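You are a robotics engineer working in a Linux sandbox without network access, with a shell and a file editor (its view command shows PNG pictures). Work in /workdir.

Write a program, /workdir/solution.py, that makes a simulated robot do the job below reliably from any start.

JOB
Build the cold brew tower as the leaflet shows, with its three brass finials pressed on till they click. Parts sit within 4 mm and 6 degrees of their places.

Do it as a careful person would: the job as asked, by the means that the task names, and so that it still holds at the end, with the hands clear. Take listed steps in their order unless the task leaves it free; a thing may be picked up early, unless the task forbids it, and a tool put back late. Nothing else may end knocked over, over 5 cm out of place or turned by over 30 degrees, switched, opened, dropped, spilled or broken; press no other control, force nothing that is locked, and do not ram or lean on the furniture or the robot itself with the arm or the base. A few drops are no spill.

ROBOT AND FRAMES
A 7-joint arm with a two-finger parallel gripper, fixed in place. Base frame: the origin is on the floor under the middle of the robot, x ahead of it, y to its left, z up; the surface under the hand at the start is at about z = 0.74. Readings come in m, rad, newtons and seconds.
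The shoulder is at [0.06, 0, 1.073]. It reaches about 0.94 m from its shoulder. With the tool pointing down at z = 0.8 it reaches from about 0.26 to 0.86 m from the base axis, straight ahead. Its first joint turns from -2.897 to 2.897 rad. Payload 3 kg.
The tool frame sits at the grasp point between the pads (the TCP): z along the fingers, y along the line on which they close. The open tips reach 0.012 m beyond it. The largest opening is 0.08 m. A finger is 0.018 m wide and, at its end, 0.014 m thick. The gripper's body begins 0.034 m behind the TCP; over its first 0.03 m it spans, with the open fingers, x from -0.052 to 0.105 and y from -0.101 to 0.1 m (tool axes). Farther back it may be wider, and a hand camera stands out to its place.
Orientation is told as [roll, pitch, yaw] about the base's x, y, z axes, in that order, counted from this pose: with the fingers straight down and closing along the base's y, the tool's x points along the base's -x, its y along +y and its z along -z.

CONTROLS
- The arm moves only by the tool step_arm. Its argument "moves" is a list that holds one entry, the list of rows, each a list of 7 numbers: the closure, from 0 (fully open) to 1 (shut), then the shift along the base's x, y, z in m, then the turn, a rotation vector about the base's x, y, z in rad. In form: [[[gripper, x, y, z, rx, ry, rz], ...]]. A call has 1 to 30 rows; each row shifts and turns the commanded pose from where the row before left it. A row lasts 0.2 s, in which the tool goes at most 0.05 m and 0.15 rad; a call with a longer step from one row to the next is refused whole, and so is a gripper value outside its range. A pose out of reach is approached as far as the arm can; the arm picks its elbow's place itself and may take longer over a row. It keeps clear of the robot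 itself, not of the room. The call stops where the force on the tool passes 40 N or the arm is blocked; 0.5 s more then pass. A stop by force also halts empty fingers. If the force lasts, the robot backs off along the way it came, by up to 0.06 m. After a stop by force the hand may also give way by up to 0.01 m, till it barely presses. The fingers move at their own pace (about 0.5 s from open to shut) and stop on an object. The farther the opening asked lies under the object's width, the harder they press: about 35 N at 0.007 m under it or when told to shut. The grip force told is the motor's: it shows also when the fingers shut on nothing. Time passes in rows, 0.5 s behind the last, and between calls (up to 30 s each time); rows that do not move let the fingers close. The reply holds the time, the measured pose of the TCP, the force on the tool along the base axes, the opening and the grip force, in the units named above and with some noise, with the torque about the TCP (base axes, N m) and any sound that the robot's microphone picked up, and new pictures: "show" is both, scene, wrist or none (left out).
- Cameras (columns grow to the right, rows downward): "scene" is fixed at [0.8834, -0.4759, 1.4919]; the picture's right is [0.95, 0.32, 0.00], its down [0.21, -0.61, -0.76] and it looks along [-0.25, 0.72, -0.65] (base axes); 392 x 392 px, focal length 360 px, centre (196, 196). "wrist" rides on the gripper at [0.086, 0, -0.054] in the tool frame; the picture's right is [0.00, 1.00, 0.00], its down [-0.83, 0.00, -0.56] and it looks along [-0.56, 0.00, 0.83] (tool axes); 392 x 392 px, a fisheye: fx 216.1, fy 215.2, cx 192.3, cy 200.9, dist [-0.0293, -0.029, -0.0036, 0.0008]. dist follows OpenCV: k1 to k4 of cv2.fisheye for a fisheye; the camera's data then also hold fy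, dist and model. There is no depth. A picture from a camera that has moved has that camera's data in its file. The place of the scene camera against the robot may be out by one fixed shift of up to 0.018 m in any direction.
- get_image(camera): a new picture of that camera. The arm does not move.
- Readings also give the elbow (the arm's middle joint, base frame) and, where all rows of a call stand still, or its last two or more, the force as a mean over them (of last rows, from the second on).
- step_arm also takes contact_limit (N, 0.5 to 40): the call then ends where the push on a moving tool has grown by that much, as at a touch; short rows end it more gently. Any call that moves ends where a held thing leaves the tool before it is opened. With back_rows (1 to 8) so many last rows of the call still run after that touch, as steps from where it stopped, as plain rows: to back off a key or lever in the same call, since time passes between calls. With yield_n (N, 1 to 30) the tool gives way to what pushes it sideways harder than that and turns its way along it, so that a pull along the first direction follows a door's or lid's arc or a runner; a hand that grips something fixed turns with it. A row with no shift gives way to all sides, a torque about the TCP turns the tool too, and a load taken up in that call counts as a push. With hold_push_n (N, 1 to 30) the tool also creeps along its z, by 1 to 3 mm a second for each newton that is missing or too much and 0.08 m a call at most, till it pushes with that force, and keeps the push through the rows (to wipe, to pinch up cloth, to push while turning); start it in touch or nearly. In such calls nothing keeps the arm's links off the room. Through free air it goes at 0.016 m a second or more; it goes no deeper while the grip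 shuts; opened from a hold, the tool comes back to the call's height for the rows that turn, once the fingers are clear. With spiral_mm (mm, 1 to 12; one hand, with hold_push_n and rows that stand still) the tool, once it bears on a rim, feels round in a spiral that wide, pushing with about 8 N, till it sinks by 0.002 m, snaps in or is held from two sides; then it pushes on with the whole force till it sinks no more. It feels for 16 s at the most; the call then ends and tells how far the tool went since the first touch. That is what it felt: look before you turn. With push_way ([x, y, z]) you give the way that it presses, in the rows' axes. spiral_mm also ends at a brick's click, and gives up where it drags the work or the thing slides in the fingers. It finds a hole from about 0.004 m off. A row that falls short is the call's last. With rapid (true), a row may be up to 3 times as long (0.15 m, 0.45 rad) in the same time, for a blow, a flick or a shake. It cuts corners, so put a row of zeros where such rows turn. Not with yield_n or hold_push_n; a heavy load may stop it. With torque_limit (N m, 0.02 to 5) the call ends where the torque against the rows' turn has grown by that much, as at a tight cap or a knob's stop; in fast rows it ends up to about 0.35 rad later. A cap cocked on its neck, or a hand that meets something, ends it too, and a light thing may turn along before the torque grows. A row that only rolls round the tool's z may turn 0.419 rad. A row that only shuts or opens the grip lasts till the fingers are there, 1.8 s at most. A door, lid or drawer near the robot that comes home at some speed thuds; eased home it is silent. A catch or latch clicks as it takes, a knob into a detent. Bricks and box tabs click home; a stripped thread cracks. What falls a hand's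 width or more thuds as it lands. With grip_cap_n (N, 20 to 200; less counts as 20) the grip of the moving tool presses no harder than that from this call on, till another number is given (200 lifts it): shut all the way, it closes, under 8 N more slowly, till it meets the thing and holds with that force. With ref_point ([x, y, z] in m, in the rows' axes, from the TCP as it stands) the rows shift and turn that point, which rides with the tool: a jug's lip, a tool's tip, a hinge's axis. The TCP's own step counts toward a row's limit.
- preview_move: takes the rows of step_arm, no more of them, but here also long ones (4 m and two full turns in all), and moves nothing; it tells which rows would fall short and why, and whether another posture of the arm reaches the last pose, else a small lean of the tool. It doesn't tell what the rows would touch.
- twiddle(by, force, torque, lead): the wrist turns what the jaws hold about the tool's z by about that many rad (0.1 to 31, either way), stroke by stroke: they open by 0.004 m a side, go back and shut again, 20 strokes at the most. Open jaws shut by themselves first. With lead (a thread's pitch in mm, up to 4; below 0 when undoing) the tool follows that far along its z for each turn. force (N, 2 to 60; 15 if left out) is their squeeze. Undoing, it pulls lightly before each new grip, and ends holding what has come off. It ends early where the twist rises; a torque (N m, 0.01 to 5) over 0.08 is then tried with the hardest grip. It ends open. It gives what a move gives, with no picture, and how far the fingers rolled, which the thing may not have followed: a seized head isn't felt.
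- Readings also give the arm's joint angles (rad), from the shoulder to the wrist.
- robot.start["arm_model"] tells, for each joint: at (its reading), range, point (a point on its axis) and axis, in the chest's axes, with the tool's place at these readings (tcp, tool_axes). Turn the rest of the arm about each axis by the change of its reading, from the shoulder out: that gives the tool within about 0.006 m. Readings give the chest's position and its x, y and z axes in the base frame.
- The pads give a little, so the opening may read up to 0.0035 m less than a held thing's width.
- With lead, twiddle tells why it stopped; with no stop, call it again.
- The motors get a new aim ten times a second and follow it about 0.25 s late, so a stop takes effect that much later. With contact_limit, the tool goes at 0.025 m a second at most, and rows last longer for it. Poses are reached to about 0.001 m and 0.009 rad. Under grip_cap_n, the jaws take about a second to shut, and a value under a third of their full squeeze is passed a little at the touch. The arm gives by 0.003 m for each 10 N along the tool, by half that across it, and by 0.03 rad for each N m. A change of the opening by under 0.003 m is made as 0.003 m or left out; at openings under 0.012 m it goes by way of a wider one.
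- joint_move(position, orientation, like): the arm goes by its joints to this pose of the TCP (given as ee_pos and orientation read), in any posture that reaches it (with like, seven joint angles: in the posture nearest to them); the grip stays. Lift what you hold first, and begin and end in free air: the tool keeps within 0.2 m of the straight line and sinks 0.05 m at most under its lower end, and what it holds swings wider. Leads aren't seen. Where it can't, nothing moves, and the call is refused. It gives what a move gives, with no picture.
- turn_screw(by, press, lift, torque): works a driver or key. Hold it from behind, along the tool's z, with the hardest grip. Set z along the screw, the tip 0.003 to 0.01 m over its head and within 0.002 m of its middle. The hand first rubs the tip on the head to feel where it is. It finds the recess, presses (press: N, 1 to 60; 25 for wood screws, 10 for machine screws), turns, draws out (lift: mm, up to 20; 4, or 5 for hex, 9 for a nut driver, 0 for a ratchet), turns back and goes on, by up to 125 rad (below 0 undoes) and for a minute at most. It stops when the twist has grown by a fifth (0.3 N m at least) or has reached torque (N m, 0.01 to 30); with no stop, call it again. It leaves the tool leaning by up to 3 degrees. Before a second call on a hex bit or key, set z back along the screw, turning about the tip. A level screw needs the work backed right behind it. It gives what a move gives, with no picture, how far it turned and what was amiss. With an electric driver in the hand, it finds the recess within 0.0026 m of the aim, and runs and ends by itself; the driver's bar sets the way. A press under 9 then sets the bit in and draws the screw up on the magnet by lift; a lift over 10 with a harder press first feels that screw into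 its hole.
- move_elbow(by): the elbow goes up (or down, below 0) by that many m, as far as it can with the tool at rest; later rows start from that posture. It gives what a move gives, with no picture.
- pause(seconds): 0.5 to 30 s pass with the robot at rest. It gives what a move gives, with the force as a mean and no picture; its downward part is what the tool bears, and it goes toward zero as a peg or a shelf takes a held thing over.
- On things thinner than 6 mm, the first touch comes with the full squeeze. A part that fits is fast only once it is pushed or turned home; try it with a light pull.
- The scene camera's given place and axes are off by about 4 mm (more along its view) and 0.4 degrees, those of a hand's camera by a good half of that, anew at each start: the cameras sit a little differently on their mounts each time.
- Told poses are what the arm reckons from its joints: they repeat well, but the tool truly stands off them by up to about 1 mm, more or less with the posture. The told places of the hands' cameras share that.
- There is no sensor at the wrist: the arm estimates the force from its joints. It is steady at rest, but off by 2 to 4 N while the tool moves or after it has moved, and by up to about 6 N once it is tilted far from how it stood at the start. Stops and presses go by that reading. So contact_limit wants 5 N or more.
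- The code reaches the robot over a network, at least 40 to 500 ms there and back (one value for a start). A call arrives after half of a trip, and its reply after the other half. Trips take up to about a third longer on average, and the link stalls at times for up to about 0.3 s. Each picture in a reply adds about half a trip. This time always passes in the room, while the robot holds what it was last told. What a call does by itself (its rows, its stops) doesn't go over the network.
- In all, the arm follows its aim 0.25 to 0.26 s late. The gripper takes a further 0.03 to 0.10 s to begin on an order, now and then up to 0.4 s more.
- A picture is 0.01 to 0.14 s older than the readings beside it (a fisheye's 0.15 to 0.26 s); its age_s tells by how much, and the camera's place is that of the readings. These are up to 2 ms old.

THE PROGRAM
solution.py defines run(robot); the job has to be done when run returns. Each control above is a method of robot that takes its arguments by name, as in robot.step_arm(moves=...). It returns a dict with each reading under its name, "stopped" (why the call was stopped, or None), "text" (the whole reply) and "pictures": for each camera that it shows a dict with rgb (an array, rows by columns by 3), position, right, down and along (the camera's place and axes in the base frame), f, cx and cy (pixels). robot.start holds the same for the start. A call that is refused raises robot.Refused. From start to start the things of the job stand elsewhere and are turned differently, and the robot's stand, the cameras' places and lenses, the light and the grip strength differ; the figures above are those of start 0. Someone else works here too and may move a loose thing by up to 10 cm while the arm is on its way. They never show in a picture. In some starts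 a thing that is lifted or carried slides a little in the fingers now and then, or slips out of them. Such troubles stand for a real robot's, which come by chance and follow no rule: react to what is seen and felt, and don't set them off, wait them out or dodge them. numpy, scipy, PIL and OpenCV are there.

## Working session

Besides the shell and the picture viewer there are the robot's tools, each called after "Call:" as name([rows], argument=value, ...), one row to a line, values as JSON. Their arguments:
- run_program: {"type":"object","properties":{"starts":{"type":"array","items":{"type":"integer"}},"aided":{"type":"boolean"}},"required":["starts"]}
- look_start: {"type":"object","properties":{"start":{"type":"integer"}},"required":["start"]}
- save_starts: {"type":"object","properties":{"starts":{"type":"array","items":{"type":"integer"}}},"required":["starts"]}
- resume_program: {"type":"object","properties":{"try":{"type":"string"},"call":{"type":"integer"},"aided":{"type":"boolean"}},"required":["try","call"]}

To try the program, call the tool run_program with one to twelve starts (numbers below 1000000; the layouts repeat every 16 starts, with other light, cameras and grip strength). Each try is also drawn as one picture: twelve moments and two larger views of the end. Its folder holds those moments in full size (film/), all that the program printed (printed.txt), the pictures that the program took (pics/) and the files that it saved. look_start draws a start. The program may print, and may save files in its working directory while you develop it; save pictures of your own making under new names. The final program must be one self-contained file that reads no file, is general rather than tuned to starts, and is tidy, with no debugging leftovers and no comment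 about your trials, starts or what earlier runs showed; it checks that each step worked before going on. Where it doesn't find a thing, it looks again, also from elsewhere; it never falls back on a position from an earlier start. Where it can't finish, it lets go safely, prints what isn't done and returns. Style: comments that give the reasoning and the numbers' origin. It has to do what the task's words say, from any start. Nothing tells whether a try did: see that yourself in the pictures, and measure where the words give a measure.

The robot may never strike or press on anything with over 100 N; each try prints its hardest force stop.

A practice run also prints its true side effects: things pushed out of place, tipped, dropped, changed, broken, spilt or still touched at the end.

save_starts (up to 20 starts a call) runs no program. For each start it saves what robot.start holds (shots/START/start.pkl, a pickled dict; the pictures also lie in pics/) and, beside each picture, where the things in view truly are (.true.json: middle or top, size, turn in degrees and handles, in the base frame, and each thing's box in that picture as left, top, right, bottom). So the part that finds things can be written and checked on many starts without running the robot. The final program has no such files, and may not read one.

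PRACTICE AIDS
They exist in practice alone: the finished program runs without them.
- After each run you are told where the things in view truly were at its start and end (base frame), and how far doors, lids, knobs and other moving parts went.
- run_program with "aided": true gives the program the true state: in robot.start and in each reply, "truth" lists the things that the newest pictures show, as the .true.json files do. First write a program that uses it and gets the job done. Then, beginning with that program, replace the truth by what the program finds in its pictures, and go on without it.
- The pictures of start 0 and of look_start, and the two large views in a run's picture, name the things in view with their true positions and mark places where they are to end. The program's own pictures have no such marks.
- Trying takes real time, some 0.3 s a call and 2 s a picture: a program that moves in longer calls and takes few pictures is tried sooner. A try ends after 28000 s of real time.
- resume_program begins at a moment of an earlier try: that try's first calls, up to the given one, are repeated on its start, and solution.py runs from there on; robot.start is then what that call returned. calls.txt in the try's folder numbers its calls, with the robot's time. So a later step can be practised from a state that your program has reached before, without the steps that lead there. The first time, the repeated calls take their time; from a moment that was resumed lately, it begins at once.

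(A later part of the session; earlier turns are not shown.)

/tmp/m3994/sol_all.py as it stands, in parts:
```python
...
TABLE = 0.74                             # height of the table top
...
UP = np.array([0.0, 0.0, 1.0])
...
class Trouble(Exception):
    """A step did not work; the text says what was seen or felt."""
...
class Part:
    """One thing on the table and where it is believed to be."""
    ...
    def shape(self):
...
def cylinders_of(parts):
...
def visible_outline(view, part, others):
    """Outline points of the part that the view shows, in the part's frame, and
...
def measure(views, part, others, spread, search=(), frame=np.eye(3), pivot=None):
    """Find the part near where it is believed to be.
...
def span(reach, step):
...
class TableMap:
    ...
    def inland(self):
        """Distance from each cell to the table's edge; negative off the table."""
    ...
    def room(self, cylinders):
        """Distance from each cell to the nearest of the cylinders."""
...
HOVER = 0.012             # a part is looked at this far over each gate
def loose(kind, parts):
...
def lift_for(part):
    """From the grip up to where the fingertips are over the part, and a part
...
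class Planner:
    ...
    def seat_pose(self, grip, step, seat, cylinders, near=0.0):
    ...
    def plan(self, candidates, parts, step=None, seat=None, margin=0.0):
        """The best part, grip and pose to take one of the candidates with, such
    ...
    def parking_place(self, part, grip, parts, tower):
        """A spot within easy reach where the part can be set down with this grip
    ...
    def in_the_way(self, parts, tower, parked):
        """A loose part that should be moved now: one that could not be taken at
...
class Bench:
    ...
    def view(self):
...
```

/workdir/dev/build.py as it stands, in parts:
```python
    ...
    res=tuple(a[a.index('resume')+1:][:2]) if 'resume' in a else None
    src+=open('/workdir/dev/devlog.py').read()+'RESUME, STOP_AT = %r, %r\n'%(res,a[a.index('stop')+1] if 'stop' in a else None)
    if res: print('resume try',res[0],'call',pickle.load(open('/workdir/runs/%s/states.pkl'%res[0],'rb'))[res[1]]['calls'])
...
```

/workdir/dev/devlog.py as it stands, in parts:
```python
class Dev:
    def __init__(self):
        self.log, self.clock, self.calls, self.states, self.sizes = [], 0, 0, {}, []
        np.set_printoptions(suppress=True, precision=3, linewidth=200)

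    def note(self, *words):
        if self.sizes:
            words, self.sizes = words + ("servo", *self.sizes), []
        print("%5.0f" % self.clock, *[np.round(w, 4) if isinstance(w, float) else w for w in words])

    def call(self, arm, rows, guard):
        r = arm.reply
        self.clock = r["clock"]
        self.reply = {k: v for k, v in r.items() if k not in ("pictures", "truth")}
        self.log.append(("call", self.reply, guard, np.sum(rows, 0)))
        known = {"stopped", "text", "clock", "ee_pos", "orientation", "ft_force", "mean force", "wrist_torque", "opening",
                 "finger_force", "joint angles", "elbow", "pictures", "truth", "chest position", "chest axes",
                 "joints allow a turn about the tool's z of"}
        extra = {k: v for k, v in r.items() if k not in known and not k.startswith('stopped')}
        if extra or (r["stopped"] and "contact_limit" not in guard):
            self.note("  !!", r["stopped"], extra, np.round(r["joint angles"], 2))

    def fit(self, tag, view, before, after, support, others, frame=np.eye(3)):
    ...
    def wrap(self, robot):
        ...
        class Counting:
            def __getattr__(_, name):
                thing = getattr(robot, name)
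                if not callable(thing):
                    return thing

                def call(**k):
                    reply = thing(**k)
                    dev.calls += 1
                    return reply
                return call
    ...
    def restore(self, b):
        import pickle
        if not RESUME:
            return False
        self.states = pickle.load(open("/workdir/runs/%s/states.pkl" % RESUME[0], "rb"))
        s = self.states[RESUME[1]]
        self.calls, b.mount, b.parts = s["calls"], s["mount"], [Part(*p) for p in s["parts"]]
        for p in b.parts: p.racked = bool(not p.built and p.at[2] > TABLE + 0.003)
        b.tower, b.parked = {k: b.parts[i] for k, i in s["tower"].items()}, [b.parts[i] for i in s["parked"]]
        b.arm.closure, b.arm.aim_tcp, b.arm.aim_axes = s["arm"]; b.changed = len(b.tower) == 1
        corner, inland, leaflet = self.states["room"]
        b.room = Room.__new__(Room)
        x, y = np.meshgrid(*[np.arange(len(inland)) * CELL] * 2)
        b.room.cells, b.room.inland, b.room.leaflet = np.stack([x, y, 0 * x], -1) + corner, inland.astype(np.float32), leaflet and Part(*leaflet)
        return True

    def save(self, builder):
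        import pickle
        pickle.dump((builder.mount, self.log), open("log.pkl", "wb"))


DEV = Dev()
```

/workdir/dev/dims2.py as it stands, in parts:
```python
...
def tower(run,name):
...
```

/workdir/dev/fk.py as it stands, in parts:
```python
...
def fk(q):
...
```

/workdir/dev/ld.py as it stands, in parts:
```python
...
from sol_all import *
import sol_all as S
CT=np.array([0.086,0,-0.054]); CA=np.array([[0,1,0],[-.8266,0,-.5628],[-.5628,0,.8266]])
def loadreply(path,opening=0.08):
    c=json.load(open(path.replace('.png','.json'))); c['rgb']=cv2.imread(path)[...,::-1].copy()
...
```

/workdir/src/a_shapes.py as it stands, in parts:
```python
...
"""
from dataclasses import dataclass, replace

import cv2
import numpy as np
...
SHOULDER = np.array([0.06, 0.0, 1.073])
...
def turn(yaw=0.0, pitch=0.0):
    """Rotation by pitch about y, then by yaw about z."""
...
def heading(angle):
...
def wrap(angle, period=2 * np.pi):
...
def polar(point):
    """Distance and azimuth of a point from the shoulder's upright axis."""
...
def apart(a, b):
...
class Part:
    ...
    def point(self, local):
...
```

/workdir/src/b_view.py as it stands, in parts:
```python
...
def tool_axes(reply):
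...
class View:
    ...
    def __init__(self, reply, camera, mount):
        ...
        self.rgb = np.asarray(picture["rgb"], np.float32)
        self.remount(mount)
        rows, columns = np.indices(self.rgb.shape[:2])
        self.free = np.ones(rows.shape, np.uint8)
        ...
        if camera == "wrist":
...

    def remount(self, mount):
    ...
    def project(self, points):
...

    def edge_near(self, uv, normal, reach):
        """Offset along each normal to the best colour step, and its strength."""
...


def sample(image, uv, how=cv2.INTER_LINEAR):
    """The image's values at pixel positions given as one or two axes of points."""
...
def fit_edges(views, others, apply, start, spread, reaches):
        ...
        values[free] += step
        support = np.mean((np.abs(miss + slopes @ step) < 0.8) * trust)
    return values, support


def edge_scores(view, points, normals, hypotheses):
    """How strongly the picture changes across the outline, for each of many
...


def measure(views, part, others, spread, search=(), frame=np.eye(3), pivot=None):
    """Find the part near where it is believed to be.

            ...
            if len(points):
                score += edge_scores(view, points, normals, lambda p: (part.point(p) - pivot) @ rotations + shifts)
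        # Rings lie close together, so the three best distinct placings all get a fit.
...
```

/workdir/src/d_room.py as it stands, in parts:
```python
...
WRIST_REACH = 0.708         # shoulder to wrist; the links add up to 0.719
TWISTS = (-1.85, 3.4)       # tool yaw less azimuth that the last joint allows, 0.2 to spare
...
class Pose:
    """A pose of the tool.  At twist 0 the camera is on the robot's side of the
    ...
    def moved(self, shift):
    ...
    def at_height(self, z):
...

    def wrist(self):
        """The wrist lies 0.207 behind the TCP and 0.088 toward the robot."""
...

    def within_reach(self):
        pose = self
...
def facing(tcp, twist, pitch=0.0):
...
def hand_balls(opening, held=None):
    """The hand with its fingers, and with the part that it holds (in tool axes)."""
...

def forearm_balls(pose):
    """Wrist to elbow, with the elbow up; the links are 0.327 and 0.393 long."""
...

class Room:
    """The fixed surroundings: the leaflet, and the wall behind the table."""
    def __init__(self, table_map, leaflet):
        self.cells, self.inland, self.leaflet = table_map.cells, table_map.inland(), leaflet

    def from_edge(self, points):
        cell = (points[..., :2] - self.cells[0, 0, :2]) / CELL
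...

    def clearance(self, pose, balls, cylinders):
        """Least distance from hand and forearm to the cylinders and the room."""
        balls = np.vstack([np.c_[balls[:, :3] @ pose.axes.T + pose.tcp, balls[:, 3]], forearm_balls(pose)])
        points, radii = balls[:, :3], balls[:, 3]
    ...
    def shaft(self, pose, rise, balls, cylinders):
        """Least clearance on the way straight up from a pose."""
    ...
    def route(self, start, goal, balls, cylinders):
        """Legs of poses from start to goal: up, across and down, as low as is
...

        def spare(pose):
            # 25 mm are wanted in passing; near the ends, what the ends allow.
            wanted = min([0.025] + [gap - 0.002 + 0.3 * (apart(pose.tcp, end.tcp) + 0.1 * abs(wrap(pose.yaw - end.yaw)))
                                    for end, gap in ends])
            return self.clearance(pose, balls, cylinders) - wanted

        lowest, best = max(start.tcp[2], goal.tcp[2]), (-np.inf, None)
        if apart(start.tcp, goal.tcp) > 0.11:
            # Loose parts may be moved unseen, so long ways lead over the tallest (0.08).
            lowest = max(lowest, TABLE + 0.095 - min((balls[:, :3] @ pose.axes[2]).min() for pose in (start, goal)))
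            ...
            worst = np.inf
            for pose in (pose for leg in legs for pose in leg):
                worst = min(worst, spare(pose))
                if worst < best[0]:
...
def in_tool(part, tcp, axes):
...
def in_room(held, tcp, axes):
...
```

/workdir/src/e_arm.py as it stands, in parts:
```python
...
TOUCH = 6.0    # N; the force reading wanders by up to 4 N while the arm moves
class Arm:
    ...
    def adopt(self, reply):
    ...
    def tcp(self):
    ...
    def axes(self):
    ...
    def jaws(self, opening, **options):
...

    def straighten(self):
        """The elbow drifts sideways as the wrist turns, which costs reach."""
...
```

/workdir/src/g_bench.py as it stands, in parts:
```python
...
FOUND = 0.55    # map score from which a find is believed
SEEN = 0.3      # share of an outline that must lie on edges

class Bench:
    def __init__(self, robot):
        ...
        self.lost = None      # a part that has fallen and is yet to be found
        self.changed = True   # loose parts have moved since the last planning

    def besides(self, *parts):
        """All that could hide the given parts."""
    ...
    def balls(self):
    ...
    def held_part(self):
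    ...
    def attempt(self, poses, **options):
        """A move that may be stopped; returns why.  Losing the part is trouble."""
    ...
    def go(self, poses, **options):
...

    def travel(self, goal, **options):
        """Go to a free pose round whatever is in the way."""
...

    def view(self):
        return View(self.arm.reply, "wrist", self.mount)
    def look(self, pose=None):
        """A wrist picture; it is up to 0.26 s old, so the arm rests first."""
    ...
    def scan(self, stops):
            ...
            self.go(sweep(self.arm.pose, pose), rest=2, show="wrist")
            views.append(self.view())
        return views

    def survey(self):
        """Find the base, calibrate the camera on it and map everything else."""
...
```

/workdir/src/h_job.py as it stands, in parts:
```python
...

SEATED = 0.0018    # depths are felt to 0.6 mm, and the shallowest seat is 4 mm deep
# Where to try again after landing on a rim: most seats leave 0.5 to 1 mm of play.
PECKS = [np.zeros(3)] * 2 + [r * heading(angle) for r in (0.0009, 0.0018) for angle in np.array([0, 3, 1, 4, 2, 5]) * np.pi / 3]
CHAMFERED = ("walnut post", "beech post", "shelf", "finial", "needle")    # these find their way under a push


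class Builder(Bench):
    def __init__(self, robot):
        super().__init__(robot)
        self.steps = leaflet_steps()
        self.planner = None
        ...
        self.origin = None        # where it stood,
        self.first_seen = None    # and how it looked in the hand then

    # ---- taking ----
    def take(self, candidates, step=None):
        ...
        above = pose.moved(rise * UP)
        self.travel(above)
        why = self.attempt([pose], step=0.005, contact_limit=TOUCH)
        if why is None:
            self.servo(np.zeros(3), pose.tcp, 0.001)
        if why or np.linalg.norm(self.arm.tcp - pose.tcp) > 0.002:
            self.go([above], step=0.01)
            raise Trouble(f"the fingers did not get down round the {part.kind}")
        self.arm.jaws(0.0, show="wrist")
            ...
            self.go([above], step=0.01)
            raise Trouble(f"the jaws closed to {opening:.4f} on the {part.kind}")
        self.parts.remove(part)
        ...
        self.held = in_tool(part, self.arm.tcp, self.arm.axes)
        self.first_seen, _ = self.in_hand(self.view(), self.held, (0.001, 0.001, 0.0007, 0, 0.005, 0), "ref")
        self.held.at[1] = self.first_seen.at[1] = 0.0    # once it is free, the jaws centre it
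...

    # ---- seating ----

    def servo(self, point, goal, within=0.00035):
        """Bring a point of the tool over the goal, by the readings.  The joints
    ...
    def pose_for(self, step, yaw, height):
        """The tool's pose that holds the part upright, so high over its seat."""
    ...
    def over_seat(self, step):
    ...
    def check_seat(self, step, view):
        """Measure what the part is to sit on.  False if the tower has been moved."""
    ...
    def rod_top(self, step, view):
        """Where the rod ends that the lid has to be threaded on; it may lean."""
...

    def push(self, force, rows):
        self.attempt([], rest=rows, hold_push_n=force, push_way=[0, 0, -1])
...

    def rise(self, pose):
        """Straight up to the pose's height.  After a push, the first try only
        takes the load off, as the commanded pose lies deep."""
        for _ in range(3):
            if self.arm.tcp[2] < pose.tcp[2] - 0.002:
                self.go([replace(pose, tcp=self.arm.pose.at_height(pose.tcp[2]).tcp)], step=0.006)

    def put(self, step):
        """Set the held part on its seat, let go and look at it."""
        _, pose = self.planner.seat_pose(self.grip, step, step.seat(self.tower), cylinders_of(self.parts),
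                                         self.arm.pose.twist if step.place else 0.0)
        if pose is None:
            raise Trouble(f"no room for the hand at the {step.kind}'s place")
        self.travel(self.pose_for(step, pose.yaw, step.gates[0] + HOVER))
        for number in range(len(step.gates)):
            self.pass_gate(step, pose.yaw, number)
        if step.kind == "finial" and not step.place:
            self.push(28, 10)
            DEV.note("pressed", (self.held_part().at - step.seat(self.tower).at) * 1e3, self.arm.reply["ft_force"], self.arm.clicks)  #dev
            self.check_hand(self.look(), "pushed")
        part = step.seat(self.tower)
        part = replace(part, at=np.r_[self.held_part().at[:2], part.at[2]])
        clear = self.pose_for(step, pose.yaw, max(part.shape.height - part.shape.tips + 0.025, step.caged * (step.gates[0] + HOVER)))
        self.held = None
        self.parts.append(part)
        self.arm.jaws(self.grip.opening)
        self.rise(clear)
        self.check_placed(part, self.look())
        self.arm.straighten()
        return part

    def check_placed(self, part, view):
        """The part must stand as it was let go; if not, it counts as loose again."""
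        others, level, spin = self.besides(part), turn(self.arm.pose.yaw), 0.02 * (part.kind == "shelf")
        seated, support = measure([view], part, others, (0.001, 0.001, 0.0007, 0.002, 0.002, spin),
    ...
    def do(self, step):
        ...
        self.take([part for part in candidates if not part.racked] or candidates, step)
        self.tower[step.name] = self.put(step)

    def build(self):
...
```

```bash
cd /workdir && cp -r src /tmp/src_v2 && python3 - <<'E'
def sub(f,a,b):
    s=open(f).read(); assert s.count(a)==1,(f,a,s.count(a)); open(f,'w').write(s.replace(a,b))
def between(f,a,b,new):
    s=open(f).read(); i=s.index(a); j=s.index(b,i); open(f,'w').write(s[:i]+new+s[j:])
# ---- evidence
f='src/b_view.py'
sub(f,'''        self.remount(mount)
        rows, columns''','''        smooth = cv2.GaussianBlur(self.rgb, (0, 0), 1.0)
        self.slopes = [cv2.Sobel(smooth, cv2.CV_32F, dx, 1 - dx, ksize=1) for dx in (1, 0)]
        self.remount(mount)
        rows, columns''')
sub(f,'''    def edge_near(self''','''    def evidence(self, uv, normal):
        """Near 1 where the colour steps across the outline; near 0 on grain, which
        makes steps of under 4 levels, and on edges that run another way."""
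        right, down = (sample(slope, uv) for slope in self.slopes)
        across = ((right * normal[:, :1] + down * normal[:, 1:]) ** 2).sum(-1)
        along = (right ** 2 + down ** 2).sum(-1) - across
        return across / (across + 4 * along + 4.0 ** 2)

    def edge_near(self''')
sub(f,'''        support = np.mean((np.abs(miss + slopes @ step) < 0.8) * trust)
''','''        evidence = np.concatenate([view.evidence(edge, normals) for view, _, normals, edge, _ in found])
        support = np.mean((np.abs(miss + slopes @ step) < 0.8) * evidence)
''')
between(f,'def edge_scores','def measure','')
sub(f,'''                score += edge_scores(view, points, normals, lambda p: (part.point(p) - pivot) @ rotations + shifts)''',
'''                score += view.evidence(view.project((part.point(points) - pivot) @ rotations + shifts), normals).sum(1)''')
# ---- forearm
f='src/d_room.py'
between(f,'    def wrist(self):','    def within_reach','''    @cached_property
    def links(self):
        """Wrist and elbow, the wrist's cross axis and the forearm's axis, with the
        elbow at its highest.  From the arm's model: the wrist lies 0.207 behind
        the TCP and 0.088 aside, the links are 0.327 and 0.393 long, and the
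        forearm's axis passes 0.21 rad over the elbow."""
        fingers, ahead = self.axes[:, 2], heading(polar(self.tcp)[1])
        for _ in range(3):
            aside = ahead - fingers * (ahead @ fingers)
            aside /= np.linalg.norm(aside)
            wrist = self.tcp - 0.207 * fingers - 0.088 * aside
            (r, azimuth), rise = polar(wrist), wrist[2] - SHOULDER[2]
            slope, length = np.arctan2(rise, r), min(np.hypot(r, rise), 0.719)
            lower = slope - np.arccos(min((length ** 2 + 0.393 ** 2 - 0.327 ** 2) / (2 * length * 0.393), 1))
            steep = max(lower - 0.21, -1.2)    # beyond the upright, the wrist keeps its side
            ahead = turn(azimuth, -steep)[:, 0]
        return wrist, wrist - 0.393 * turn(azimuth, -lower)[:, 0], np.cross(aside, fingers), turn(azimuth, 0.21 - lower)[:, 0]

    def overreach(self):
        return np.linalg.norm(self.links[0] - SHOULDER) - WRIST_REACH

    def possible(self):
        near = polar(self.links[0])[0] < 0.17    # the hand would meet the robot's own column
        return self.overreach() <= 0 and not near and TWISTS[0] <= self.twist <= TWISTS[1]

''')
between(f,'def forearm_balls','class Room','''# The forearm as balls (to the left of the wrist, back from it, r), from scene
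# pictures.  It holds the wrist by a wide plate on its left.
FOREARM = np.array([[0, 0, 0.056], [0.04, 0, 0.06], [0.08, 0, 0.06], [0.095, 0.05, 0.042], [0.09, 0.09, 0.036],
                    [0.08, 0.135, 0.036], [0.05, 0.18, 0.046], [0, 0.22, 0.062], [0, 0.28, 0.062], [0, 0.34, 0.07]])
SWAY = 0.012      # how far the forearm strays from the model with the elbow set right,
DRIFT = 0.032     # and after a long way, on which the elbow drifts aside


def forearm_balls(pose, slack):
    wrist, _, left, ahead = pose.links
    return np.c_[wrist + FOREARM[:, :1] * left - FOREARM[:, 1:2] * ahead, FOREARM[:, 2] + slack]


''')
sub(f,'''    def clearance(self, pose, balls, cylinders):''','''    def clearance(self, pose, balls, cylinders, slack=SWAY):''')
sub(f,'forearm_balls(pose)])','forearm_balls(pose, slack)])')
sub(f,'''        def spare(pose):''','''        def spare(pose, slack):''')
sub(f,'''            return self.clearance(pose, balls, cylinders) - wanted''','''            return self.clearance(pose, balls, cylinders, slack) - wanted''')
sub(f,'''        if apart(start.tcp, goal.tcp) > 0.11:
''','''        far = apart(start.tcp, goal.tcp) > 0.11
        slacks = SWAY, DRIFT if far or abs(start.twist - goal.twist) > 0.3 else SWAY, SWAY
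        if far:
''')
sub(f,'''            for pose in (pose for leg in legs for pose in leg):
                worst = min(worst, spare(pose))''','''            for pose, slack in ((pose, slack) for leg, slack in zip(legs, slacks) for pose in leg):
                worst = min(worst, spare(pose, slack))''')
sub('src/a_shapes.py','from dataclasses import dataclass, replace\n','from dataclasses import dataclass, replace\nfrom functools import cached_property\n')
f='src/e_arm.py'
s=open(f).read(); i=s.index('    def straighten')
open(f,'w').write(s[:i]+'''    def stray(self):
        """How far the elbow has drifted aside from its highest place."""
        return np.linalg.norm(self.reply["elbow"] - self.pose.links[1])

    def straighten(self):
        """Bring the elbow back there, while the tool keeps its pose."""
        pose, angles = self.pose, np.array(self.reply["joint angles"])
        wrist, _, left, ahead = pose.links
        azimuth, across, fingers = polar(wrist)[1], pose.axes[:, 1], pose.axes[:, 2]
        level = heading(azimuth + np.pi / 2)
        angles[[0, 2, 4]] = azimuth, 0.0, np.arctan2(np.cross(level, left) @ ahead, level @ left)
        angles[6] += wrap(np.arctan2(np.cross(left, across) @ fingers, left @ across) - angles[6])
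        before = self.stray()  #dev
        try:
            self.adopt(self.robot.joint_move(position=pose.tcp.tolist(), orientation=[0.0, float(pose.pitch), float(pose.yaw)],
                                             like=angles.tolist()))
        except self.robot.Refused:
            self.adopt(self.robot.move_elbow(by=0.15))
            DEV.note("  !! joint_move refused")  #dev
        DEV.note("elbow", before, self.stray(), np.array(self.reply["joint angles"]) - angles, (self.tcp - pose.tcp) * 1e3, self.reply["stopped"])  #dev
''')
sub('dev/devlog.py','''                if not callable(thing):''','''                if not callable(thing) or name == "Refused":''')
E
cat > /tmp/a.py <<'E'
import sys; sys.path.insert(0,'/workdir/dev')
from fk import *
import time
for run in sorted(glob.glob('runs/023_*'))+['runs/008_start14']:
    if not os.path.exists(run+'/log.pkl'): continue
    _,log=pickle.load(open(run+'/log.pkl','rb')); last=None
    for e in log:
        if e[0]=='call':
            r=e[1]; ax=tool_axes(r); yaw=np.arctan2(-ax[0,1],ax[1,1]); p=Pose(np.array(r['ee_pos']),yaw,np.arctan2(-ax[:,2]@heading(yaw),-ax[2,2]))
            P,A,_,_=fk(r['joint angles']); w,el,left,ahead=p.links
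            key=(round(p.pitch,1),round(p.twist*2)/2,round(polar(p.tcp)[0],1))
            if key!=last and (abs(p.pitch)>.1 or np.random.rand()<.08): print(key,'j3 %.2f j5 %.2f'%tuple(np.array(r['joint angles'])[[2,4]]),'wrist',(P[5]-w)*1e3,'elbow %.0f'%(1e3*np.linalg.norm(r['elbow']-el)),'left %.2f ahead %.2f'%(np.linalg.norm(A[5]-left),np.linalg.norm(A[4]-ahead)))
            last=key
t=time.time()
for i in range(1000): facing([.5,.2,.9],0.3,.1).possible()
print(time.time()-t,'ms')
E
python3 /tmp/a.py | tail -42; cat dev/t5.py
```

```text
(np.float64(-0.3), 0.0, np.float64(0.6)) j3 0.16 j5 -0.00 wrist [ 8.012 -9.393 -1.16 ] elbow 24 left 0.14 ahead 0.04
(np.float64(0.0), 0.0, np.float64(0.7)) j3 0.15 j5 -0.10 wrist [ 5.285 -4.    -0.383] elbow 19 left 0.05 ahead 0.05
(np.float64(0.0), 0.0, np.float64(0.6)) j3 -0.06 j5 0.04 wrist [0.004 1.05  0.338] elbow 6 left 0.03 ahead 0.02
(np.float64(-0.0), 0.0, np.float64(0.8)) j3 -0.10 j5 0.12 wrist [-0.101  2.144 -0.147] elbow 9 left 0.04 ahead 0.04
(np.float64(-0.0), 0.0, np.float64(0.6)) j3 -0.05 j5 0.02 wrist [-0.045  0.744  0.102] elbow 3 left 0.01 ahead 0.01
(np.float64(-0.0), 0.0, np.float64(0.6)) j3 0.13 j5 -0.04 wrist [ 0.692 -1.842  0.741] elbow 9 left 0.03 ahead 0.02
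(np.float64(-0.0), 0.0, np.float64(0.6)) j3 0.26 j5 -0.03 wrist [-0.068 -0.64   0.08 ] elbow 5 left 0.02 ahead 0.02
(np.float64(-0.2), 0.0, np.float64(0.8)) j3 0.29 j5 -0.30 wrist [ 7.895 -7.538  0.167] elbow 29 left 0.12 ahead 0.10
(np.float64(-0.2), 0.0, np.float64(0.6)) j3 0.25 j5 0.01 wrist [-0.049  0.921 -0.7  ] elbow 2 left 0.00 ahead 0.00
(np.float64(-0.0), 0.0, np.float64(0.4)) j3 -0.27 j5 0.11 wrist [-3.613  6.619 -0.179] elbow 16 left 0.08 ahead 0.03
(np.float64(0.0), 1.0, np.float64(0.6)) j3 -0.36 j5 0.09 wrist [-3.163  5.331 -0.03 ] elbow 21 left 0.06 ahead 0.05
(np.float64(-0.0), 0.0, np.float64(0.5)) j3 -0.09 j5 0.13 wrist [-6.778  4.967 -0.353] elbow 17 left 0.10 ahead 0.03
(np.float64(-0.0), 0.0, np.float64(0.6)) j3 -0.45 j5 0.12 wrist [-4.433  7.096  0.022] elbow 27 left 0.08 ahead 0.06
(np.float64(-0.1), 0.0, np.float64(0.6)) j3 -0.39 j5 0.03 wrist [-1.374  2.111 -0.072] elbow 7 left 0.02 ahead 0.02
(np.float64(-0.1), 0.0, np.float64(0.7)) j3 -0.36 j5 0.39 wrist [-2.026 17.048  0.973] elbow 54 left 0.21 ahead 0.15
(np.float64(-0.0), 3.0, np.float64(0.7)) j3 0.60 j5 -0.37 wrist [18.012 -2.889  0.658] elbow 67 left 0.20 ahead 0.19
(np.float64(-0.5), 0.0, np.float64(0.9)) j3 -0.34 j5 0.48 wrist [-3.079 19.888  0.687] elbow 43 left 0.22 ahead 0.12
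(np.float64(-0.5), 0.0, np.float64(0.8)) j3 -0.34 j5 0.49 wrist [-2.618 19.859  0.721] elbow 43 left 0.22 ahead 0.12
(np.float64(-0.5), 0.0, np.float64(0.7)) j3 -0.23 j5 0.62 wrist [ 2.117 38.97   3.523] elbow 55 left 0.44 ahead 0.09
(np.float64(-0.4), 0.0, np.float64(0.7)) j3 -0.22 j5 0.62 wrist [ 2.205 39.596  3.987] elbow 53 left 0.44 ahead 0.08
(np.float64(-0.5), 0.0, np.float64(0.7)) j3 -0.21 j5 0.62 wrist [ 2.788 39.034  4.352] elbow 53 left 0.44 ahead 0.08
(np.float64(-0.4), 0.0, np.float64(0.7)) j3 -0.21 j5 0.62 wrist [ 2.639 38.94   4.185] elbow 53 left 0.44 ahead 0.08
(np.float64(-0.5), 0.0, np.float64(0.7)) j3 -0.28 j5 0.58 wrist [ 1.106 36.573  3.146] elbow 58 left 0.41 ahead 0.10
(np.float64(-0.2), 0.5, np.float64(0.8)) j3 -0.11 j5 0.17 wrist [-3.17   2.651  0.168] elbow 9 left 0.04 ahead 0.03
(np.float64(-0.2), 0.0, np.float64(0.6)) j3 -0.33 j5 0.21 wrist [-6.501 11.753 -0.247] elbow 34 left 0.14 ahead 0.07
(np.float64(-0.3), 0.5, np.float64(0.8)) j3 -0.03 j5 0.18 wrist [-0.463  1.003 -0.338] elbow 3 left 0.02 ahead 0.01
(np.float64(-0.3), 0.0, np.float64(0.5)) j3 -0.24 j5 0.01 wrist [-0.339  0.676  0.338] elbow 2 left 0.00 ahead 0.00
(np.float64(-0.5), 0.0, np.float64(0.9)) j3 -0.05 j5 0.07 wrist [-1.502  0.977  0.08 ] elbow 6 left 0.03 ahead 0.02
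(np.float64(-0.5), 0.0, np.float64(0.5)) j3 -0.29 j5 -0.13 wrist [ 3.735 -6.733  0.142] elbow 21 left 0.09 ahead 0.04
(np.float64(0.0), 0.0, np.float64(0.5)) j3 -0.27 j5 0.13 wrist [-3.327  6.116 -0.108] elbow 23 left 0.10 ahead 0.05
(np.float64(-0.0), 0.0, np.float64(0.5)) j3 -0.40 j5 0.32 wrist [ 0.812 19.973  0.174] elbow 45 left 0.23 ahead 0.09
(np.float64(0.0), 0.0, np.float64(0.6)) j3 -0.49 j5 0.42 wrist [ 5.322 24.085 -0.543] elbow 75 left 0.27 ahead 0.18
(np.float64(-0.0), 0.0, np.float64(0.6)) j3 -0.39 j5 0.48 wrist [ 0.649 29.454  0.238] elbow 71 left 0.33 ahead 0.15
(np.float64(-0.2), 0.0, np.float64(0.8)) j3 -0.18 j5 0.18 wrist [-5.847  4.292  0.616] elbow 20 left 0.08 ahead 0.06
(np.float64(-0.2), 0.0, np.float64(0.5)) j3 -0.36 j5 -0.08 wrist [ 1.897 -3.689  0.423] elbow 19 left 0.06 ahead 0.05
(np.float64(0.0), -0.5, np.float64(0.6)) j3 -0.31 j5 0.36 wrist [ 7.041 20.439 -0.354] elbow 57 left 0.24 ahead 0.13
(np.float64(-0.0), 0.0, np.float64(0.7)) j3 0.28 j5 -0.17 wrist [ 4.95  -6.037 -0.062] elbow 27 left 0.08 ahead 0.08
(np.float64(-0.0), 0.0, np.float64(0.6)) j3 0.31 j5 -0.08 wrist [ 2.665 -3.588 -1.108] elbow 18 left 0.06 ahead 0.05
(np.float64(0.4), 0.0, np.float64(0.7)) j3 0.21 j5 -0.18 wrist [ 4.063 -2.955 -0.119] elbow 18 left 0.04 ahead 0.06
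(np.float64(0.5), 0.0, np.float64(0.7)) j3 0.07 j5 -0.07 wrist [ 0.442  0.108 -0.483] elbow 11 left 0.02 ahead 0.03
(np.float64(0.0), 0.0, np.float64(0.7)) j3 0.01 j5 -0.01 wrist [ 0.234 -0.178 -0.094] elbow 1 left 0.01 ahead 0.00
0.08314204216003418 ms
from ld import *
import time
class FakeRobot: start={'opening':.08,'ee_pos':[.15,.48,1.07],'orientation':[0,0,0]}
def world(d):
    B=Builder(FakeRobot); P,c,i,l=pickle.load(open(d+'/world.pkl','rb')); B.parts=[Part(*p) for p in P]; B.tower['base']=B.parts[0]
    B.room=Room.__new__(Room); B.room.cells=c.astype(float); B.room.inland=i; B.room.leaflet=Part('leaflet',*l); return B
if __name__=='__main__':
  for d in sorted(glob.glob('runs/009*'))[int(sys.argv[1]):int(sys.argv[2])]:
    B=world(d); t0=time.time(); out=[]
    for _ in range(8):
        p=B.in_the_way()
        if p is None: break
        _,g,pose=B.plan([p],B.parts); spot=B.parking_place(p,g); out.append('PARK %s r%.2f p%.0f ->r%.2f'%(p.kind,polar(p.at)[0],np.degrees(g.pitch),polar(spot.at)[0])); B.parts.remove(p); B.parts.append(spot); B.parked.append(spot)
    t1=time.time()
    for st in B.steps:
        seat=st.seat(B.tower); pl=B.plan(B.loose(st.kind),B.parts,st,seat)
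        if pl is None: out.append('NONE '+st.name); p=B.loose(st.kind)[0]
        else:
            p,g,pose=pl; c=B.room.shaft(pose,B.lift_for(p),hand_balls(g.opening),cylinders_of(B.besides(p)))
            if g.pitch or c<.008 or g.arm: out.append('%s r%.2f p%.0f t%.1f c%.0f%s'%(st.name,polar(p.at)[0],np.degrees(g.pitch),pose.twist,c*1e3,' A' if g.arm else ''))
        B.parts.remove(p); B.parts.append(seat); B.tower[st.name]=seat
    print(d[-7:],'t %.0f %.0f'%(t1-t0,time.time()-t1),'; '.join(out))
```

```bash
cd /workdir && python3 - <<'E'
def sub(f,a,b):
    s=open(f).read(); assert s.count(a)==1,(f,a,s.count(a)); open(f,'w').write(s.replace(a,b))
def between(f,a,b,new):
    s=open(f).read(); i=s.index(a); j=s.index(b,i); open(f,'w').write(s[:i]+new+s[j:])
f='src/e_arm.py'
between(f,'    def stray(self):','        wrist, _, left, ahead','''    def straighten(self):
        """The elbow drifts aside as the hand goes round, which costs reach and
        swings the forearm.  Bring it back to its highest; the tool keeps its pose."""
        pose, angles = self.pose, np.array(self.reply["joint angles"])
''')
sub(f,'''        wrist, _, left, ahead = pose.links
''','''        wrist, elbow, left, ahead = pose.links
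        if np.linalg.norm(self.reply["elbow"] - elbow) < 0.025:
            return
''')
sub(f,'before = self.stray()  #dev','before = np.linalg.norm(self.reply["elbow"] - elbow)  #dev')
sub(f,'before, self.stray(),','before, np.linalg.norm(self.reply["elbow"] - elbow),')
f='src/d_room.py'
sub(f,'''        self.cells, self.inland, self.leaflet = table_map.cells, table_map.inland(), leaflet
''','''        self.cells, self.inland, self.leaflet = table_map.cells, table_map.inland(), leaflet
        self.caution = 0.0    # more room is left after each unforeseen contact
''')
sub(f,'forearm_balls(pose, slack)])','forearm_balls(pose, slack + self.caution)])')
sub(f,'wanted = min([0.025] + [gap - 0.002 + 0.3 * (apart(pose.tcp, end.tcp) + 0.1 * abs(wrap(pose.yaw - end.yaw)))\n                                    for end, gap in ends])',
 'wanted = min([0.025 + self.caution]\n                         + [gap - 0.002 + 0.3 * (apart(pose.tcp, end.tcp) + 0.1 * abs(wrap(pose.yaw - end.yaw)))\n                            for end, gap in ends])')
sub('dev/devlog.py','b.room = Room.__new__(Room)','b.room = Room.__new__(Room); b.room.caution = 0')
f='src/g_bench.py'
sub(f,'''        self.changed = True   #''','''        self.way_out = None   # height to rise to before the hand may go sideways
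        self.changed = True   #''')
between(f,'    def travel(self','    def view(self)','''    def rise(self, pose):
        """Straight up to the pose's height.  After a push, the first try only
        takes the load off, as the commanded pose lies deep."""
        for _ in range(3):
            if self.arm.tcp[2] < pose.tcp[2] - 0.002:
                self.go([replace(pose, tcp=self.arm.pose.at_height(pose.tcp[2]).tcp)], step=0.006)

    def follow(self, path, **options):
        """Go along a path through free air, and 5 cm back if something is there."""
        start = self.arm.pose
        why = self.attempt(path, **options)
        if why:
            path = [start] + path
            reached = np.argmin([np.linalg.norm(pose.tcp - self.arm.tcp) + 0.1 * abs(wrap(pose.yaw - self.arm.pose.yaw))
                                 for pose in path])
            self.attempt(path[max(reached - 2, 0):max(reached, 1)][::-1], step=0.01)
            self.room.caution += 0.01
            raise Trouble(why)

    def travel(self, goal, **options):
        """Go to a free pose round whatever is in the way."""
        if self.way_out:
            self.rise(self.arm.pose.at_height(self.way_out))
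            self.way_out = None
        up, across, down = self.room.route(self.arm.pose, goal, self.balls(), cylinders_of(self.parts))
        # A repeated pose makes a still row, which keeps the arm from cutting the corner.
        path = up + up[-1:] + across + across[-1:]
        if len(across) > 4:
            self.follow(path)
            self.arm.straighten()
            path = []
        self.follow(path + down + [goal], **options)

''')
sub(f,'''            views.append(self.view())
        return views
''','''            views.append(self.view())
        self.arm.straighten()
        return views
''')
sub(f,'SEEN = 0.3 ','SEEN = 0.33 ')

f='src/h_job.py'
between(f,'SEATED =','class Builder','''# Where to try again after landing on a rim: most seats leave 0.5 to 1 mm of play.
# A long part may also have swung between the pads, which moves its foot along x.
PECKS = [np.zeros(3)] * 2 + [r * heading(angle) for r in (0.0009, 0.0018) for angle in np.array([0, 3, 1, 4, 2, 5]) * np.pi / 3]
SWINGS = [np.array([x, 0, 0]) for x in (0.003, -0.003, 0.005, -0.005)]
CHAMFERED = ("walnut post", "beech post", "shelf", "finial", "needle")    # these find their way under a push
SLIDE = 0.025    # the farthest that a part can slide down and still be held


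''')
sub(f,'''        self.first_seen = None    # and how it looked in the hand then
''','''        self.first_seen = None    # how it looked in the hand then,
        self.last_seen = None     # and how since
''')
sub(f,'''        self.travel(above)
''','''        self.travel(above)
        self.way_out = above.tcp[2]
''')
sub(f,'''            self.go([above], step=0.01)
            raise Trouble(f"the fingers did''','''            raise Trouble(f"the fingers did''')
sub(f,'''            self.go([above], step=0.01)
            raise Trouble(f"the jaws''','''            raise Trouble(f"the jaws''')
between(f,'        self.first_seen, _ = self.in_hand','    # ---- seating','''        self.first_seen, _ = self.in_hand(self.view(), self.held, (0.001, 0.001, 0.0007, 0, 0.005, 0), (), "ref")
        self.held.at[1] = self.first_seen.at[1] = 0.0    # once it is free, the jaws centre it
        self.last_seen = self.first_seen
        self.go([above], step=0.006)

    def in_hand(self, view, held, spread, search, tag=None):
        """The held part as a picture shows it, in tool axes, and by how many of its
        outline points more than chance (one in five) lie on edges."""
        tcp, axes, level = self.arm.tcp, self.arm.axes, turn(self.arm.pose.yaw)
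        found, support = measure([view], in_room(held, tcp, axes), self.parts, spread, search, level, tcp)
        if tag: DEV.fit(tag, view, in_room(held, tcp, axes), found, support, self.parts, level)  #dev
        return in_tool(found, tcp, axes), (support - 0.2) * len(visible_outline(view, found, self.parts)[0])

    def check_hand(self, view, tag):
        """Follow the part if it has slid or swung between the pads.  A swing runs
        along the line of sight, where a fit wanders easily, so each freedom has to
        earn some outline points.  The sideways place is always taken as seen:
        then the camera's own error cancels against the seat's."""
        slides, swings = (2, np.arange(-SLIDE, 0.006, 0.0007)), (4, span(0.3, 0.02))
        fits = []
        for cost, start, spread, search in ((0, self.first_seen, (0.0003, 0.001, 0.0003, 0, 0.002, 0), ()),
                                            (0, self.last_seen, (0.0003, 0.001, 0.0003, 0, 0.002, 0), ()),
                                            (4, self.first_seen, (0.0003, 0.001, 0.01, 0, 0.002, 0), [slides]),
                                            (12, self.first_seen, (0.001, 0.001, 0.01, 0, 0.1, 0), [slides, swings])):
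            found, points = self.in_hand(view, start, spread, search)
            if not search:
                found = replace(start, at=np.array([start.at[0], found.at[1], start.at[2]]))
            fits.append((points - cost, found))
        points, found = max(fits, key=lambda fit: fit[0])
        DEV.hand(tag, self, view, fits, found)  #dev
        if points > 0:
            self.held = replace(found, at=self.held.at + found.at - self.last_seen.at,
                                axes=found.axes @ self.last_seen.axes.T @ self.held.axes)
            self.last_seen = found

''')
between(f,'    def push(self','    def check_placed','''    def push(self, force):
        self.attempt([], rest=8, hold_push_n=force, push_way=[0, 0, -1])

    def descend(self, step, gate, end):
        """Down from over the gate until something is touched; slowly through the
        gate itself, so that a landing on a rim stays light."""
        lined_up, height = self.arm.pose, self.over_seat(step)
        heights = [*np.arange(height - 0.0012, max(gate - 0.004, end), -0.0012), end]
        return self.attempt([lined_up.moved((z - height) * UP) for z in heights], step=0.002 if end < 0 else 0.005,
                            contact_limit=TOUCH)

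    def pass_gate(self, step, yaw, number):
        """From over one gate, down to over the next one or onto the seat."""
        gate, last = step.gates[number], number + 1 == len(step.gates)
        # The last move aims 6 mm too deep, so that it ends on the seat by touch.
        end = -0.006 if last else min(step.gates[number + 1] + HOVER, gate - 0.004)
        # Depths are felt to about 0.6 mm; a finial rests 1.5 mm high, on its catch.
        seated = np.clip(0.45 * gate, 0.0018, 0.003) + 0.0015 * (step.kind == "finial")
        for peck in PECKS + SWINGS * (self.held.shape.tips > 0.055):
            view = self.look()
            self.check_hand(view, "hand")
            if not self.check_seat(step, view):
                raise Trouble(f"the place for the {step.kind} is not as it was")
            goal = self.rod_top(step, view) if step.threads and number == 0 else step.seat(self.tower).at
            shift = (goal - step.seat(self.tower).at) * [1, 1, 0] + peck @ turn(yaw).T
            why = self.attempt([self.pose_for(step, yaw, gate + 0.003).moved(shift)], step=0.003, contact_limit=TOUCH)
            if why is None:
                if gate:
                    self.servo(self.held.at, step.seat(self.tower).at + shift, 0.00035 if last else 0.0007)
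                DEV.note("miss", (self.held_part().at - step.seat(self.tower).at - shift) * 1e3)  #dev
                why = self.descend(step, gate, end)
            DEV.note("down", (why or "")[:18], (self.held_part().at - step.seat(self.tower).at) * 1e3, self.arm.reply["ft_force"])  #dev
            if why is None and not last:
                return
            if last and seated < self.over_seat(step) < gate + (0.002 if step.kind in CHAMFERED else -0.003):
                self.push(10)
                DEV.note("  !! pushed", (self.held_part().at - step.seat(self.tower).at) * 1e3, self.arm.reply["ft_force"])  #dev
            self.check_hand(self.look(), "touch")
            if last and self.over_seat(step) < seated and (why or self.over_seat(step) > end + 0.002):
                return
            DEV.note("  !! peck", step.name, self.over_seat(step) * 1e3)  #dev
            self.rise(self.pose_for(step, yaw, gate + HOVER))
        raise Trouble(f"the {step.kind} does not come to rest in its place")

    def put(self, step):
        """Set the held part on its seat, let go and look at it."""
        _, pose = self.planner.seat_pose(self.grip, step, step.seat(self.tower), cylinders_of(self.parts),
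                                         self.arm.pose.twist if step.place else 0.0)
        if pose is None:
            raise Trouble(f"no room for the hand at the {step.kind}'s place")
        # The part may have slid down on the way, so the last stretch is guarded.
        hover = self.pose_for(step, pose.yaw, step.gates[0] + HOVER)
        self.travel(hover.moved(SLIDE * UP))
        self.way_out = hover.tcp[2] + SLIDE
        self.attempt([hover], step=0.005, contact_limit=TOUCH)
        for number in range(len(step.gates)):
            self.pass_gate(step, pose.yaw, number)
        part = step.seat(self.tower)
        part = replace(part, at=np.r_[self.held_part().at[:2], part.at[2]])
        clear = self.pose_for(step, pose.yaw, max(part.shape.height - part.shape.tips + 0.025, step.caged * (step.gates[0] + HOVER)))
        self.held = None
        self.parts.append(part)
        self.arm.jaws(self.grip.opening)
        self.rise(clear)
        self.way_out = None
        self.check_placed(part, self.look())
        return part

    def press_home(self, finial):
        """Press on the dome with the shut fingertips till it clicks; in a grip it
        would slide first.  True if the click was heard."""
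        over = Pose(finial.at + (finial.shape.height + 0.0127 + 0.003) * UP, self.arm.pose.yaw)
        self.arm.jaws(0.0)
        self.go([over], step=0.005, contact_limit=TOUCH)
        self.way_out = over.tcp[2] + 0.02
        self.servo(np.zeros(3), over.tcp, 0.001)
        for force in (15, 22, 30, 30):
            if self.arm.clicks == self.clicks_before:
                self.push(force)
                DEV.note("pressed", force, (self.arm.tcp - over.tcp) * 1e3, self.arm.reply["ft_force"], self.arm.clicks)  #dev
        self.rise(over.at_height(self.way_out))
        return self.arm.clicks > self.clicks_before

''')
sub(f,'''        self.tower[step.name] = self.put(step)
''','''        self.clicks_before = self.arm.clicks
        self.tower[step.name] = self.put(step)
        if step.kind == "finial" and not self.press_home(self.tower[step.name]):
            print(f"Not done: {step.name} did not click")
''')
f='dev/devlog.py'
sub(f,'''        print("%5.0f" % self.clock, *[np.round(w, 4) if isinstance(w, float) else w for w in words])
''','''        line = " ".join(map(str, ["%5.0f" % self.clock, *[np.round(w, 4) if isinstance(w, float) else w for w in words]]))
        self.lines.append(line)
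        if LOUD or (any(k in line for k in ("!!", "SLID", "again", "park")) and "snap" not in line):
            print(line[:130])

    def hand(self, tag, b, view, fits, found):
        tcp, axes = b.arm.tcp, b.arm.axes
        self.fit(tag, view, in_room(b.last_seen, tcp, axes), in_room(found, tcp, axes), 0.0, b.parts, turn(b.arm.pose.yaw))
        self.lines[-1] += " pts " + str([round(float(f[0])) for f in fits])
        if np.linalg.norm((found.at - b.last_seen.at)[::2]) > 1e-6:
            self.note("SLID", found.kind, tag, (found.at - b.last_seen.at) * 1e3, [round(float(f[0])) for f in fits])
''')
sub(f,'''        self.log, self.clock,''','''        self.lines = []
        self.log, self.clock,''')
sub(f,'''        pickle.dump((builder.mount, self.log), open("log.pkl", "wb"))''','''        pickle.dump((builder.mount, self.log), open("log.pkl", "wb"))
        open("notes.txt", "w").write("\\n".join(self.lines) + "\\n")
        print("built", len(builder.tower), "clicks", builder.arm.clicks)''')
sub(f,'''DEV = Dev()''','''def print_and_note(*words, print=print):
    DEV.lines.append("PRINT " + " ".join(map(str, words)))
    print(*words)


DEV, LOUD = Dev(), False
real_print, print = print, print_and_note''')
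sub(f,'            print(line[:130])','            real_print(line[:130])')
sub(f,'''"joints allow a turn about the tool's z of"}''','''"joints allow a turn about the tool's z of", "stops so far", "hardest press of base, trunk or arm so far"}''')
sub('dev/ld.py','import sol_all as S\n','import sol_all as S\nprint=real_print\n')
E
cat > dev/t5.py <<'E'
"""t5.py a b : dry-run the planner and the routes on saved layouts"""
from ld import *
import time
class FakeRobot: start={'opening':.08,'ee_pos':[.15,.48,1.07],'orientation':[0,0,0]}
def world(d):
    B=Builder(FakeRobot); B.room=Room.__new__(Room); B.room.caution=0
    if os.path.exists(d+'/world.pkl'):
        P,c,i,l=pickle.load(open(d+'/world.pkl','rb')); B.parts=[Part(*p) for p in P]
        B.room.cells=c.astype(float); B.room.inland=i; B.room.leaflet=Part('leaflet',*l)
    else:
        S.RESUME=(d.split('/')[-1],'walnut post 1'); DEV.restore(B)
    for p in B.parts: p.racked=bool(not p.built and p.at[2]>TABLE+.003)
    B.tower={'base':B.parts[0]}; B.parts[0].built=True; B.planner=Planner(B.room,B.steps); return B
WORLDS=sorted(glob.glob('/workdir/runs/009*'))+['/workdir/runs/023_start34','/workdir/runs/023_start32']+sorted(glob.glob('/workdir/runs/024_start4[67]'))
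if __name__=='__main__':
  for d in WORLDS[int(sys.argv[1]):int(sys.argv[2])]:
    B=world(d); P=B.planner; t0=time.time(); out=[]
    for _ in range(10):
        p=P.in_the_way(B.parts,B.tower,B.parked)
        if p is None: break
        _,g,pose=P.plan([p],B.parts); spot=P.parking_place(p,g,B.parts,B.tower); out.append('PARK %s r%.2f p%.0f ->r%.2f'%(p.kind,polar(p.at)[0],np.degrees(g.pitch),polar(spot.at)[0])); B.parts.remove(p); B.parts.append(spot); B.parked.append(spot)
    t1=time.time()
    for st in B.steps:
        seat=st.seat(B.tower); pl=P.plan(loose(st.kind,B.parts),B.parts,st,seat)
        if pl is None: out.append('NONE '+st.name); p=loose(st.kind,B.parts)[0]
        else:
            p,g,pose=pl; c=B.room.shaft(pose,lift_for(p),hand_balls(g.opening),cylinders_of(B.besides(p)))
            if abs(g.pitch)>.2 or c<.008 or g.arm: out.append('%s r%.2f p%.0f t%.1f c%.0f%s'%(st.name,polar(p.at)[0],np.degrees(g.pitch),pose.twist,c*1e3,' A' if g.arm else ''))
        B.parts.remove(p); B.parts.append(seat); B.tower[st.name]=seat
    print(int(d[-2:])%16,'t %.0f %.0f'%(t1-t0,time.time()-t1),'; '.join(out))
E
python3 dev/build.py && (python3 dev/t5.py 0 7 > /tmp/o1 2>&1 & python3 dev/t5.py 7 14 > /tmp/o2 2>&1; wait; cat /tmp/o1 /tmp/o2)
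```

```text
1823 lines
0 t 9 1 PARK filter r0.88 p34 ->r0.55; PARK blue lid r0.82 p-18 ->r0.66
1 t 20 2 PARK finial r0.67 p0 ->r0.70; PARK water glass r0.76 p0 ->r0.55; PARK blue lid r0.68 p0 ->r0.73
3 t 4 2 PARK coaster r0.60 p10 ->r0.70
5 t 15 3 PARK finial r0.69 p26 ->r0.73; PARK water glass r0.69 p0 ->r0.55; blue lid r0.66 p18 t-0.9 c17
6 t 5 2 PARK coaster r0.74 p0 ->r0.74; walnut post 3 r0.85 p-18 t0.0 c15
7 t 3 1 PARK white lid r0.58 p0 ->r0.52; walnut post 2 r0.83 p-18 t0.3 c14; walnut post 3 r0.86 p-26 t0.0 c23; NONE finial 3
8 t 8 2 PARK water glass r0.74 p0 ->r0.56
9 t 9 2 PARK blue lid r0.84 p-26 ->r0.59; water glass r0.85 p-18 t0.0 c72
10 t 9 1 PARK blue lid r0.74 p0 ->r0.66; walnut post 3 r0.84 p-18 t0.0 c25
11 t 14 2 PARK carafe r0.89 p-42 ->r0.45; PARK blue lid r0.78 p0 ->r0.67; PARK water glass r0.73 p0 ->r0.53; PARK finial r0.41 p0 ->r0.52; PARK finial r0.62 p0 ->r0.64; PARK finial r0.55 p0 ->r0.56; upper shelf r0.86 p18 t2.6 c4
12 t 5 2 walnut post 2 r0.83 p-18 t0.5 c14; walnut post 3 r0.84 p-18 t0.0 c30
13 t 5 3 PARK coaster r0.72 p0 ->r0.65; finial 3 r0.66 p18 t0.0 c23
2 t 18 2 PARK finial r0.52 p0 ->r0.69; PARK water glass r0.85 p-26 ->r0.73; PARK blue lid r0.71 p0 ->r0.69; walnut post 2 r0.84 p-18 t0.3 c14; walnut post 3 r0.86 p-26 t0.0 c22
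0 t 9 1 PARK filter r0.88 p-34 ->r0.54; PARK blue lid r0.82 p-18 ->r0.64
```

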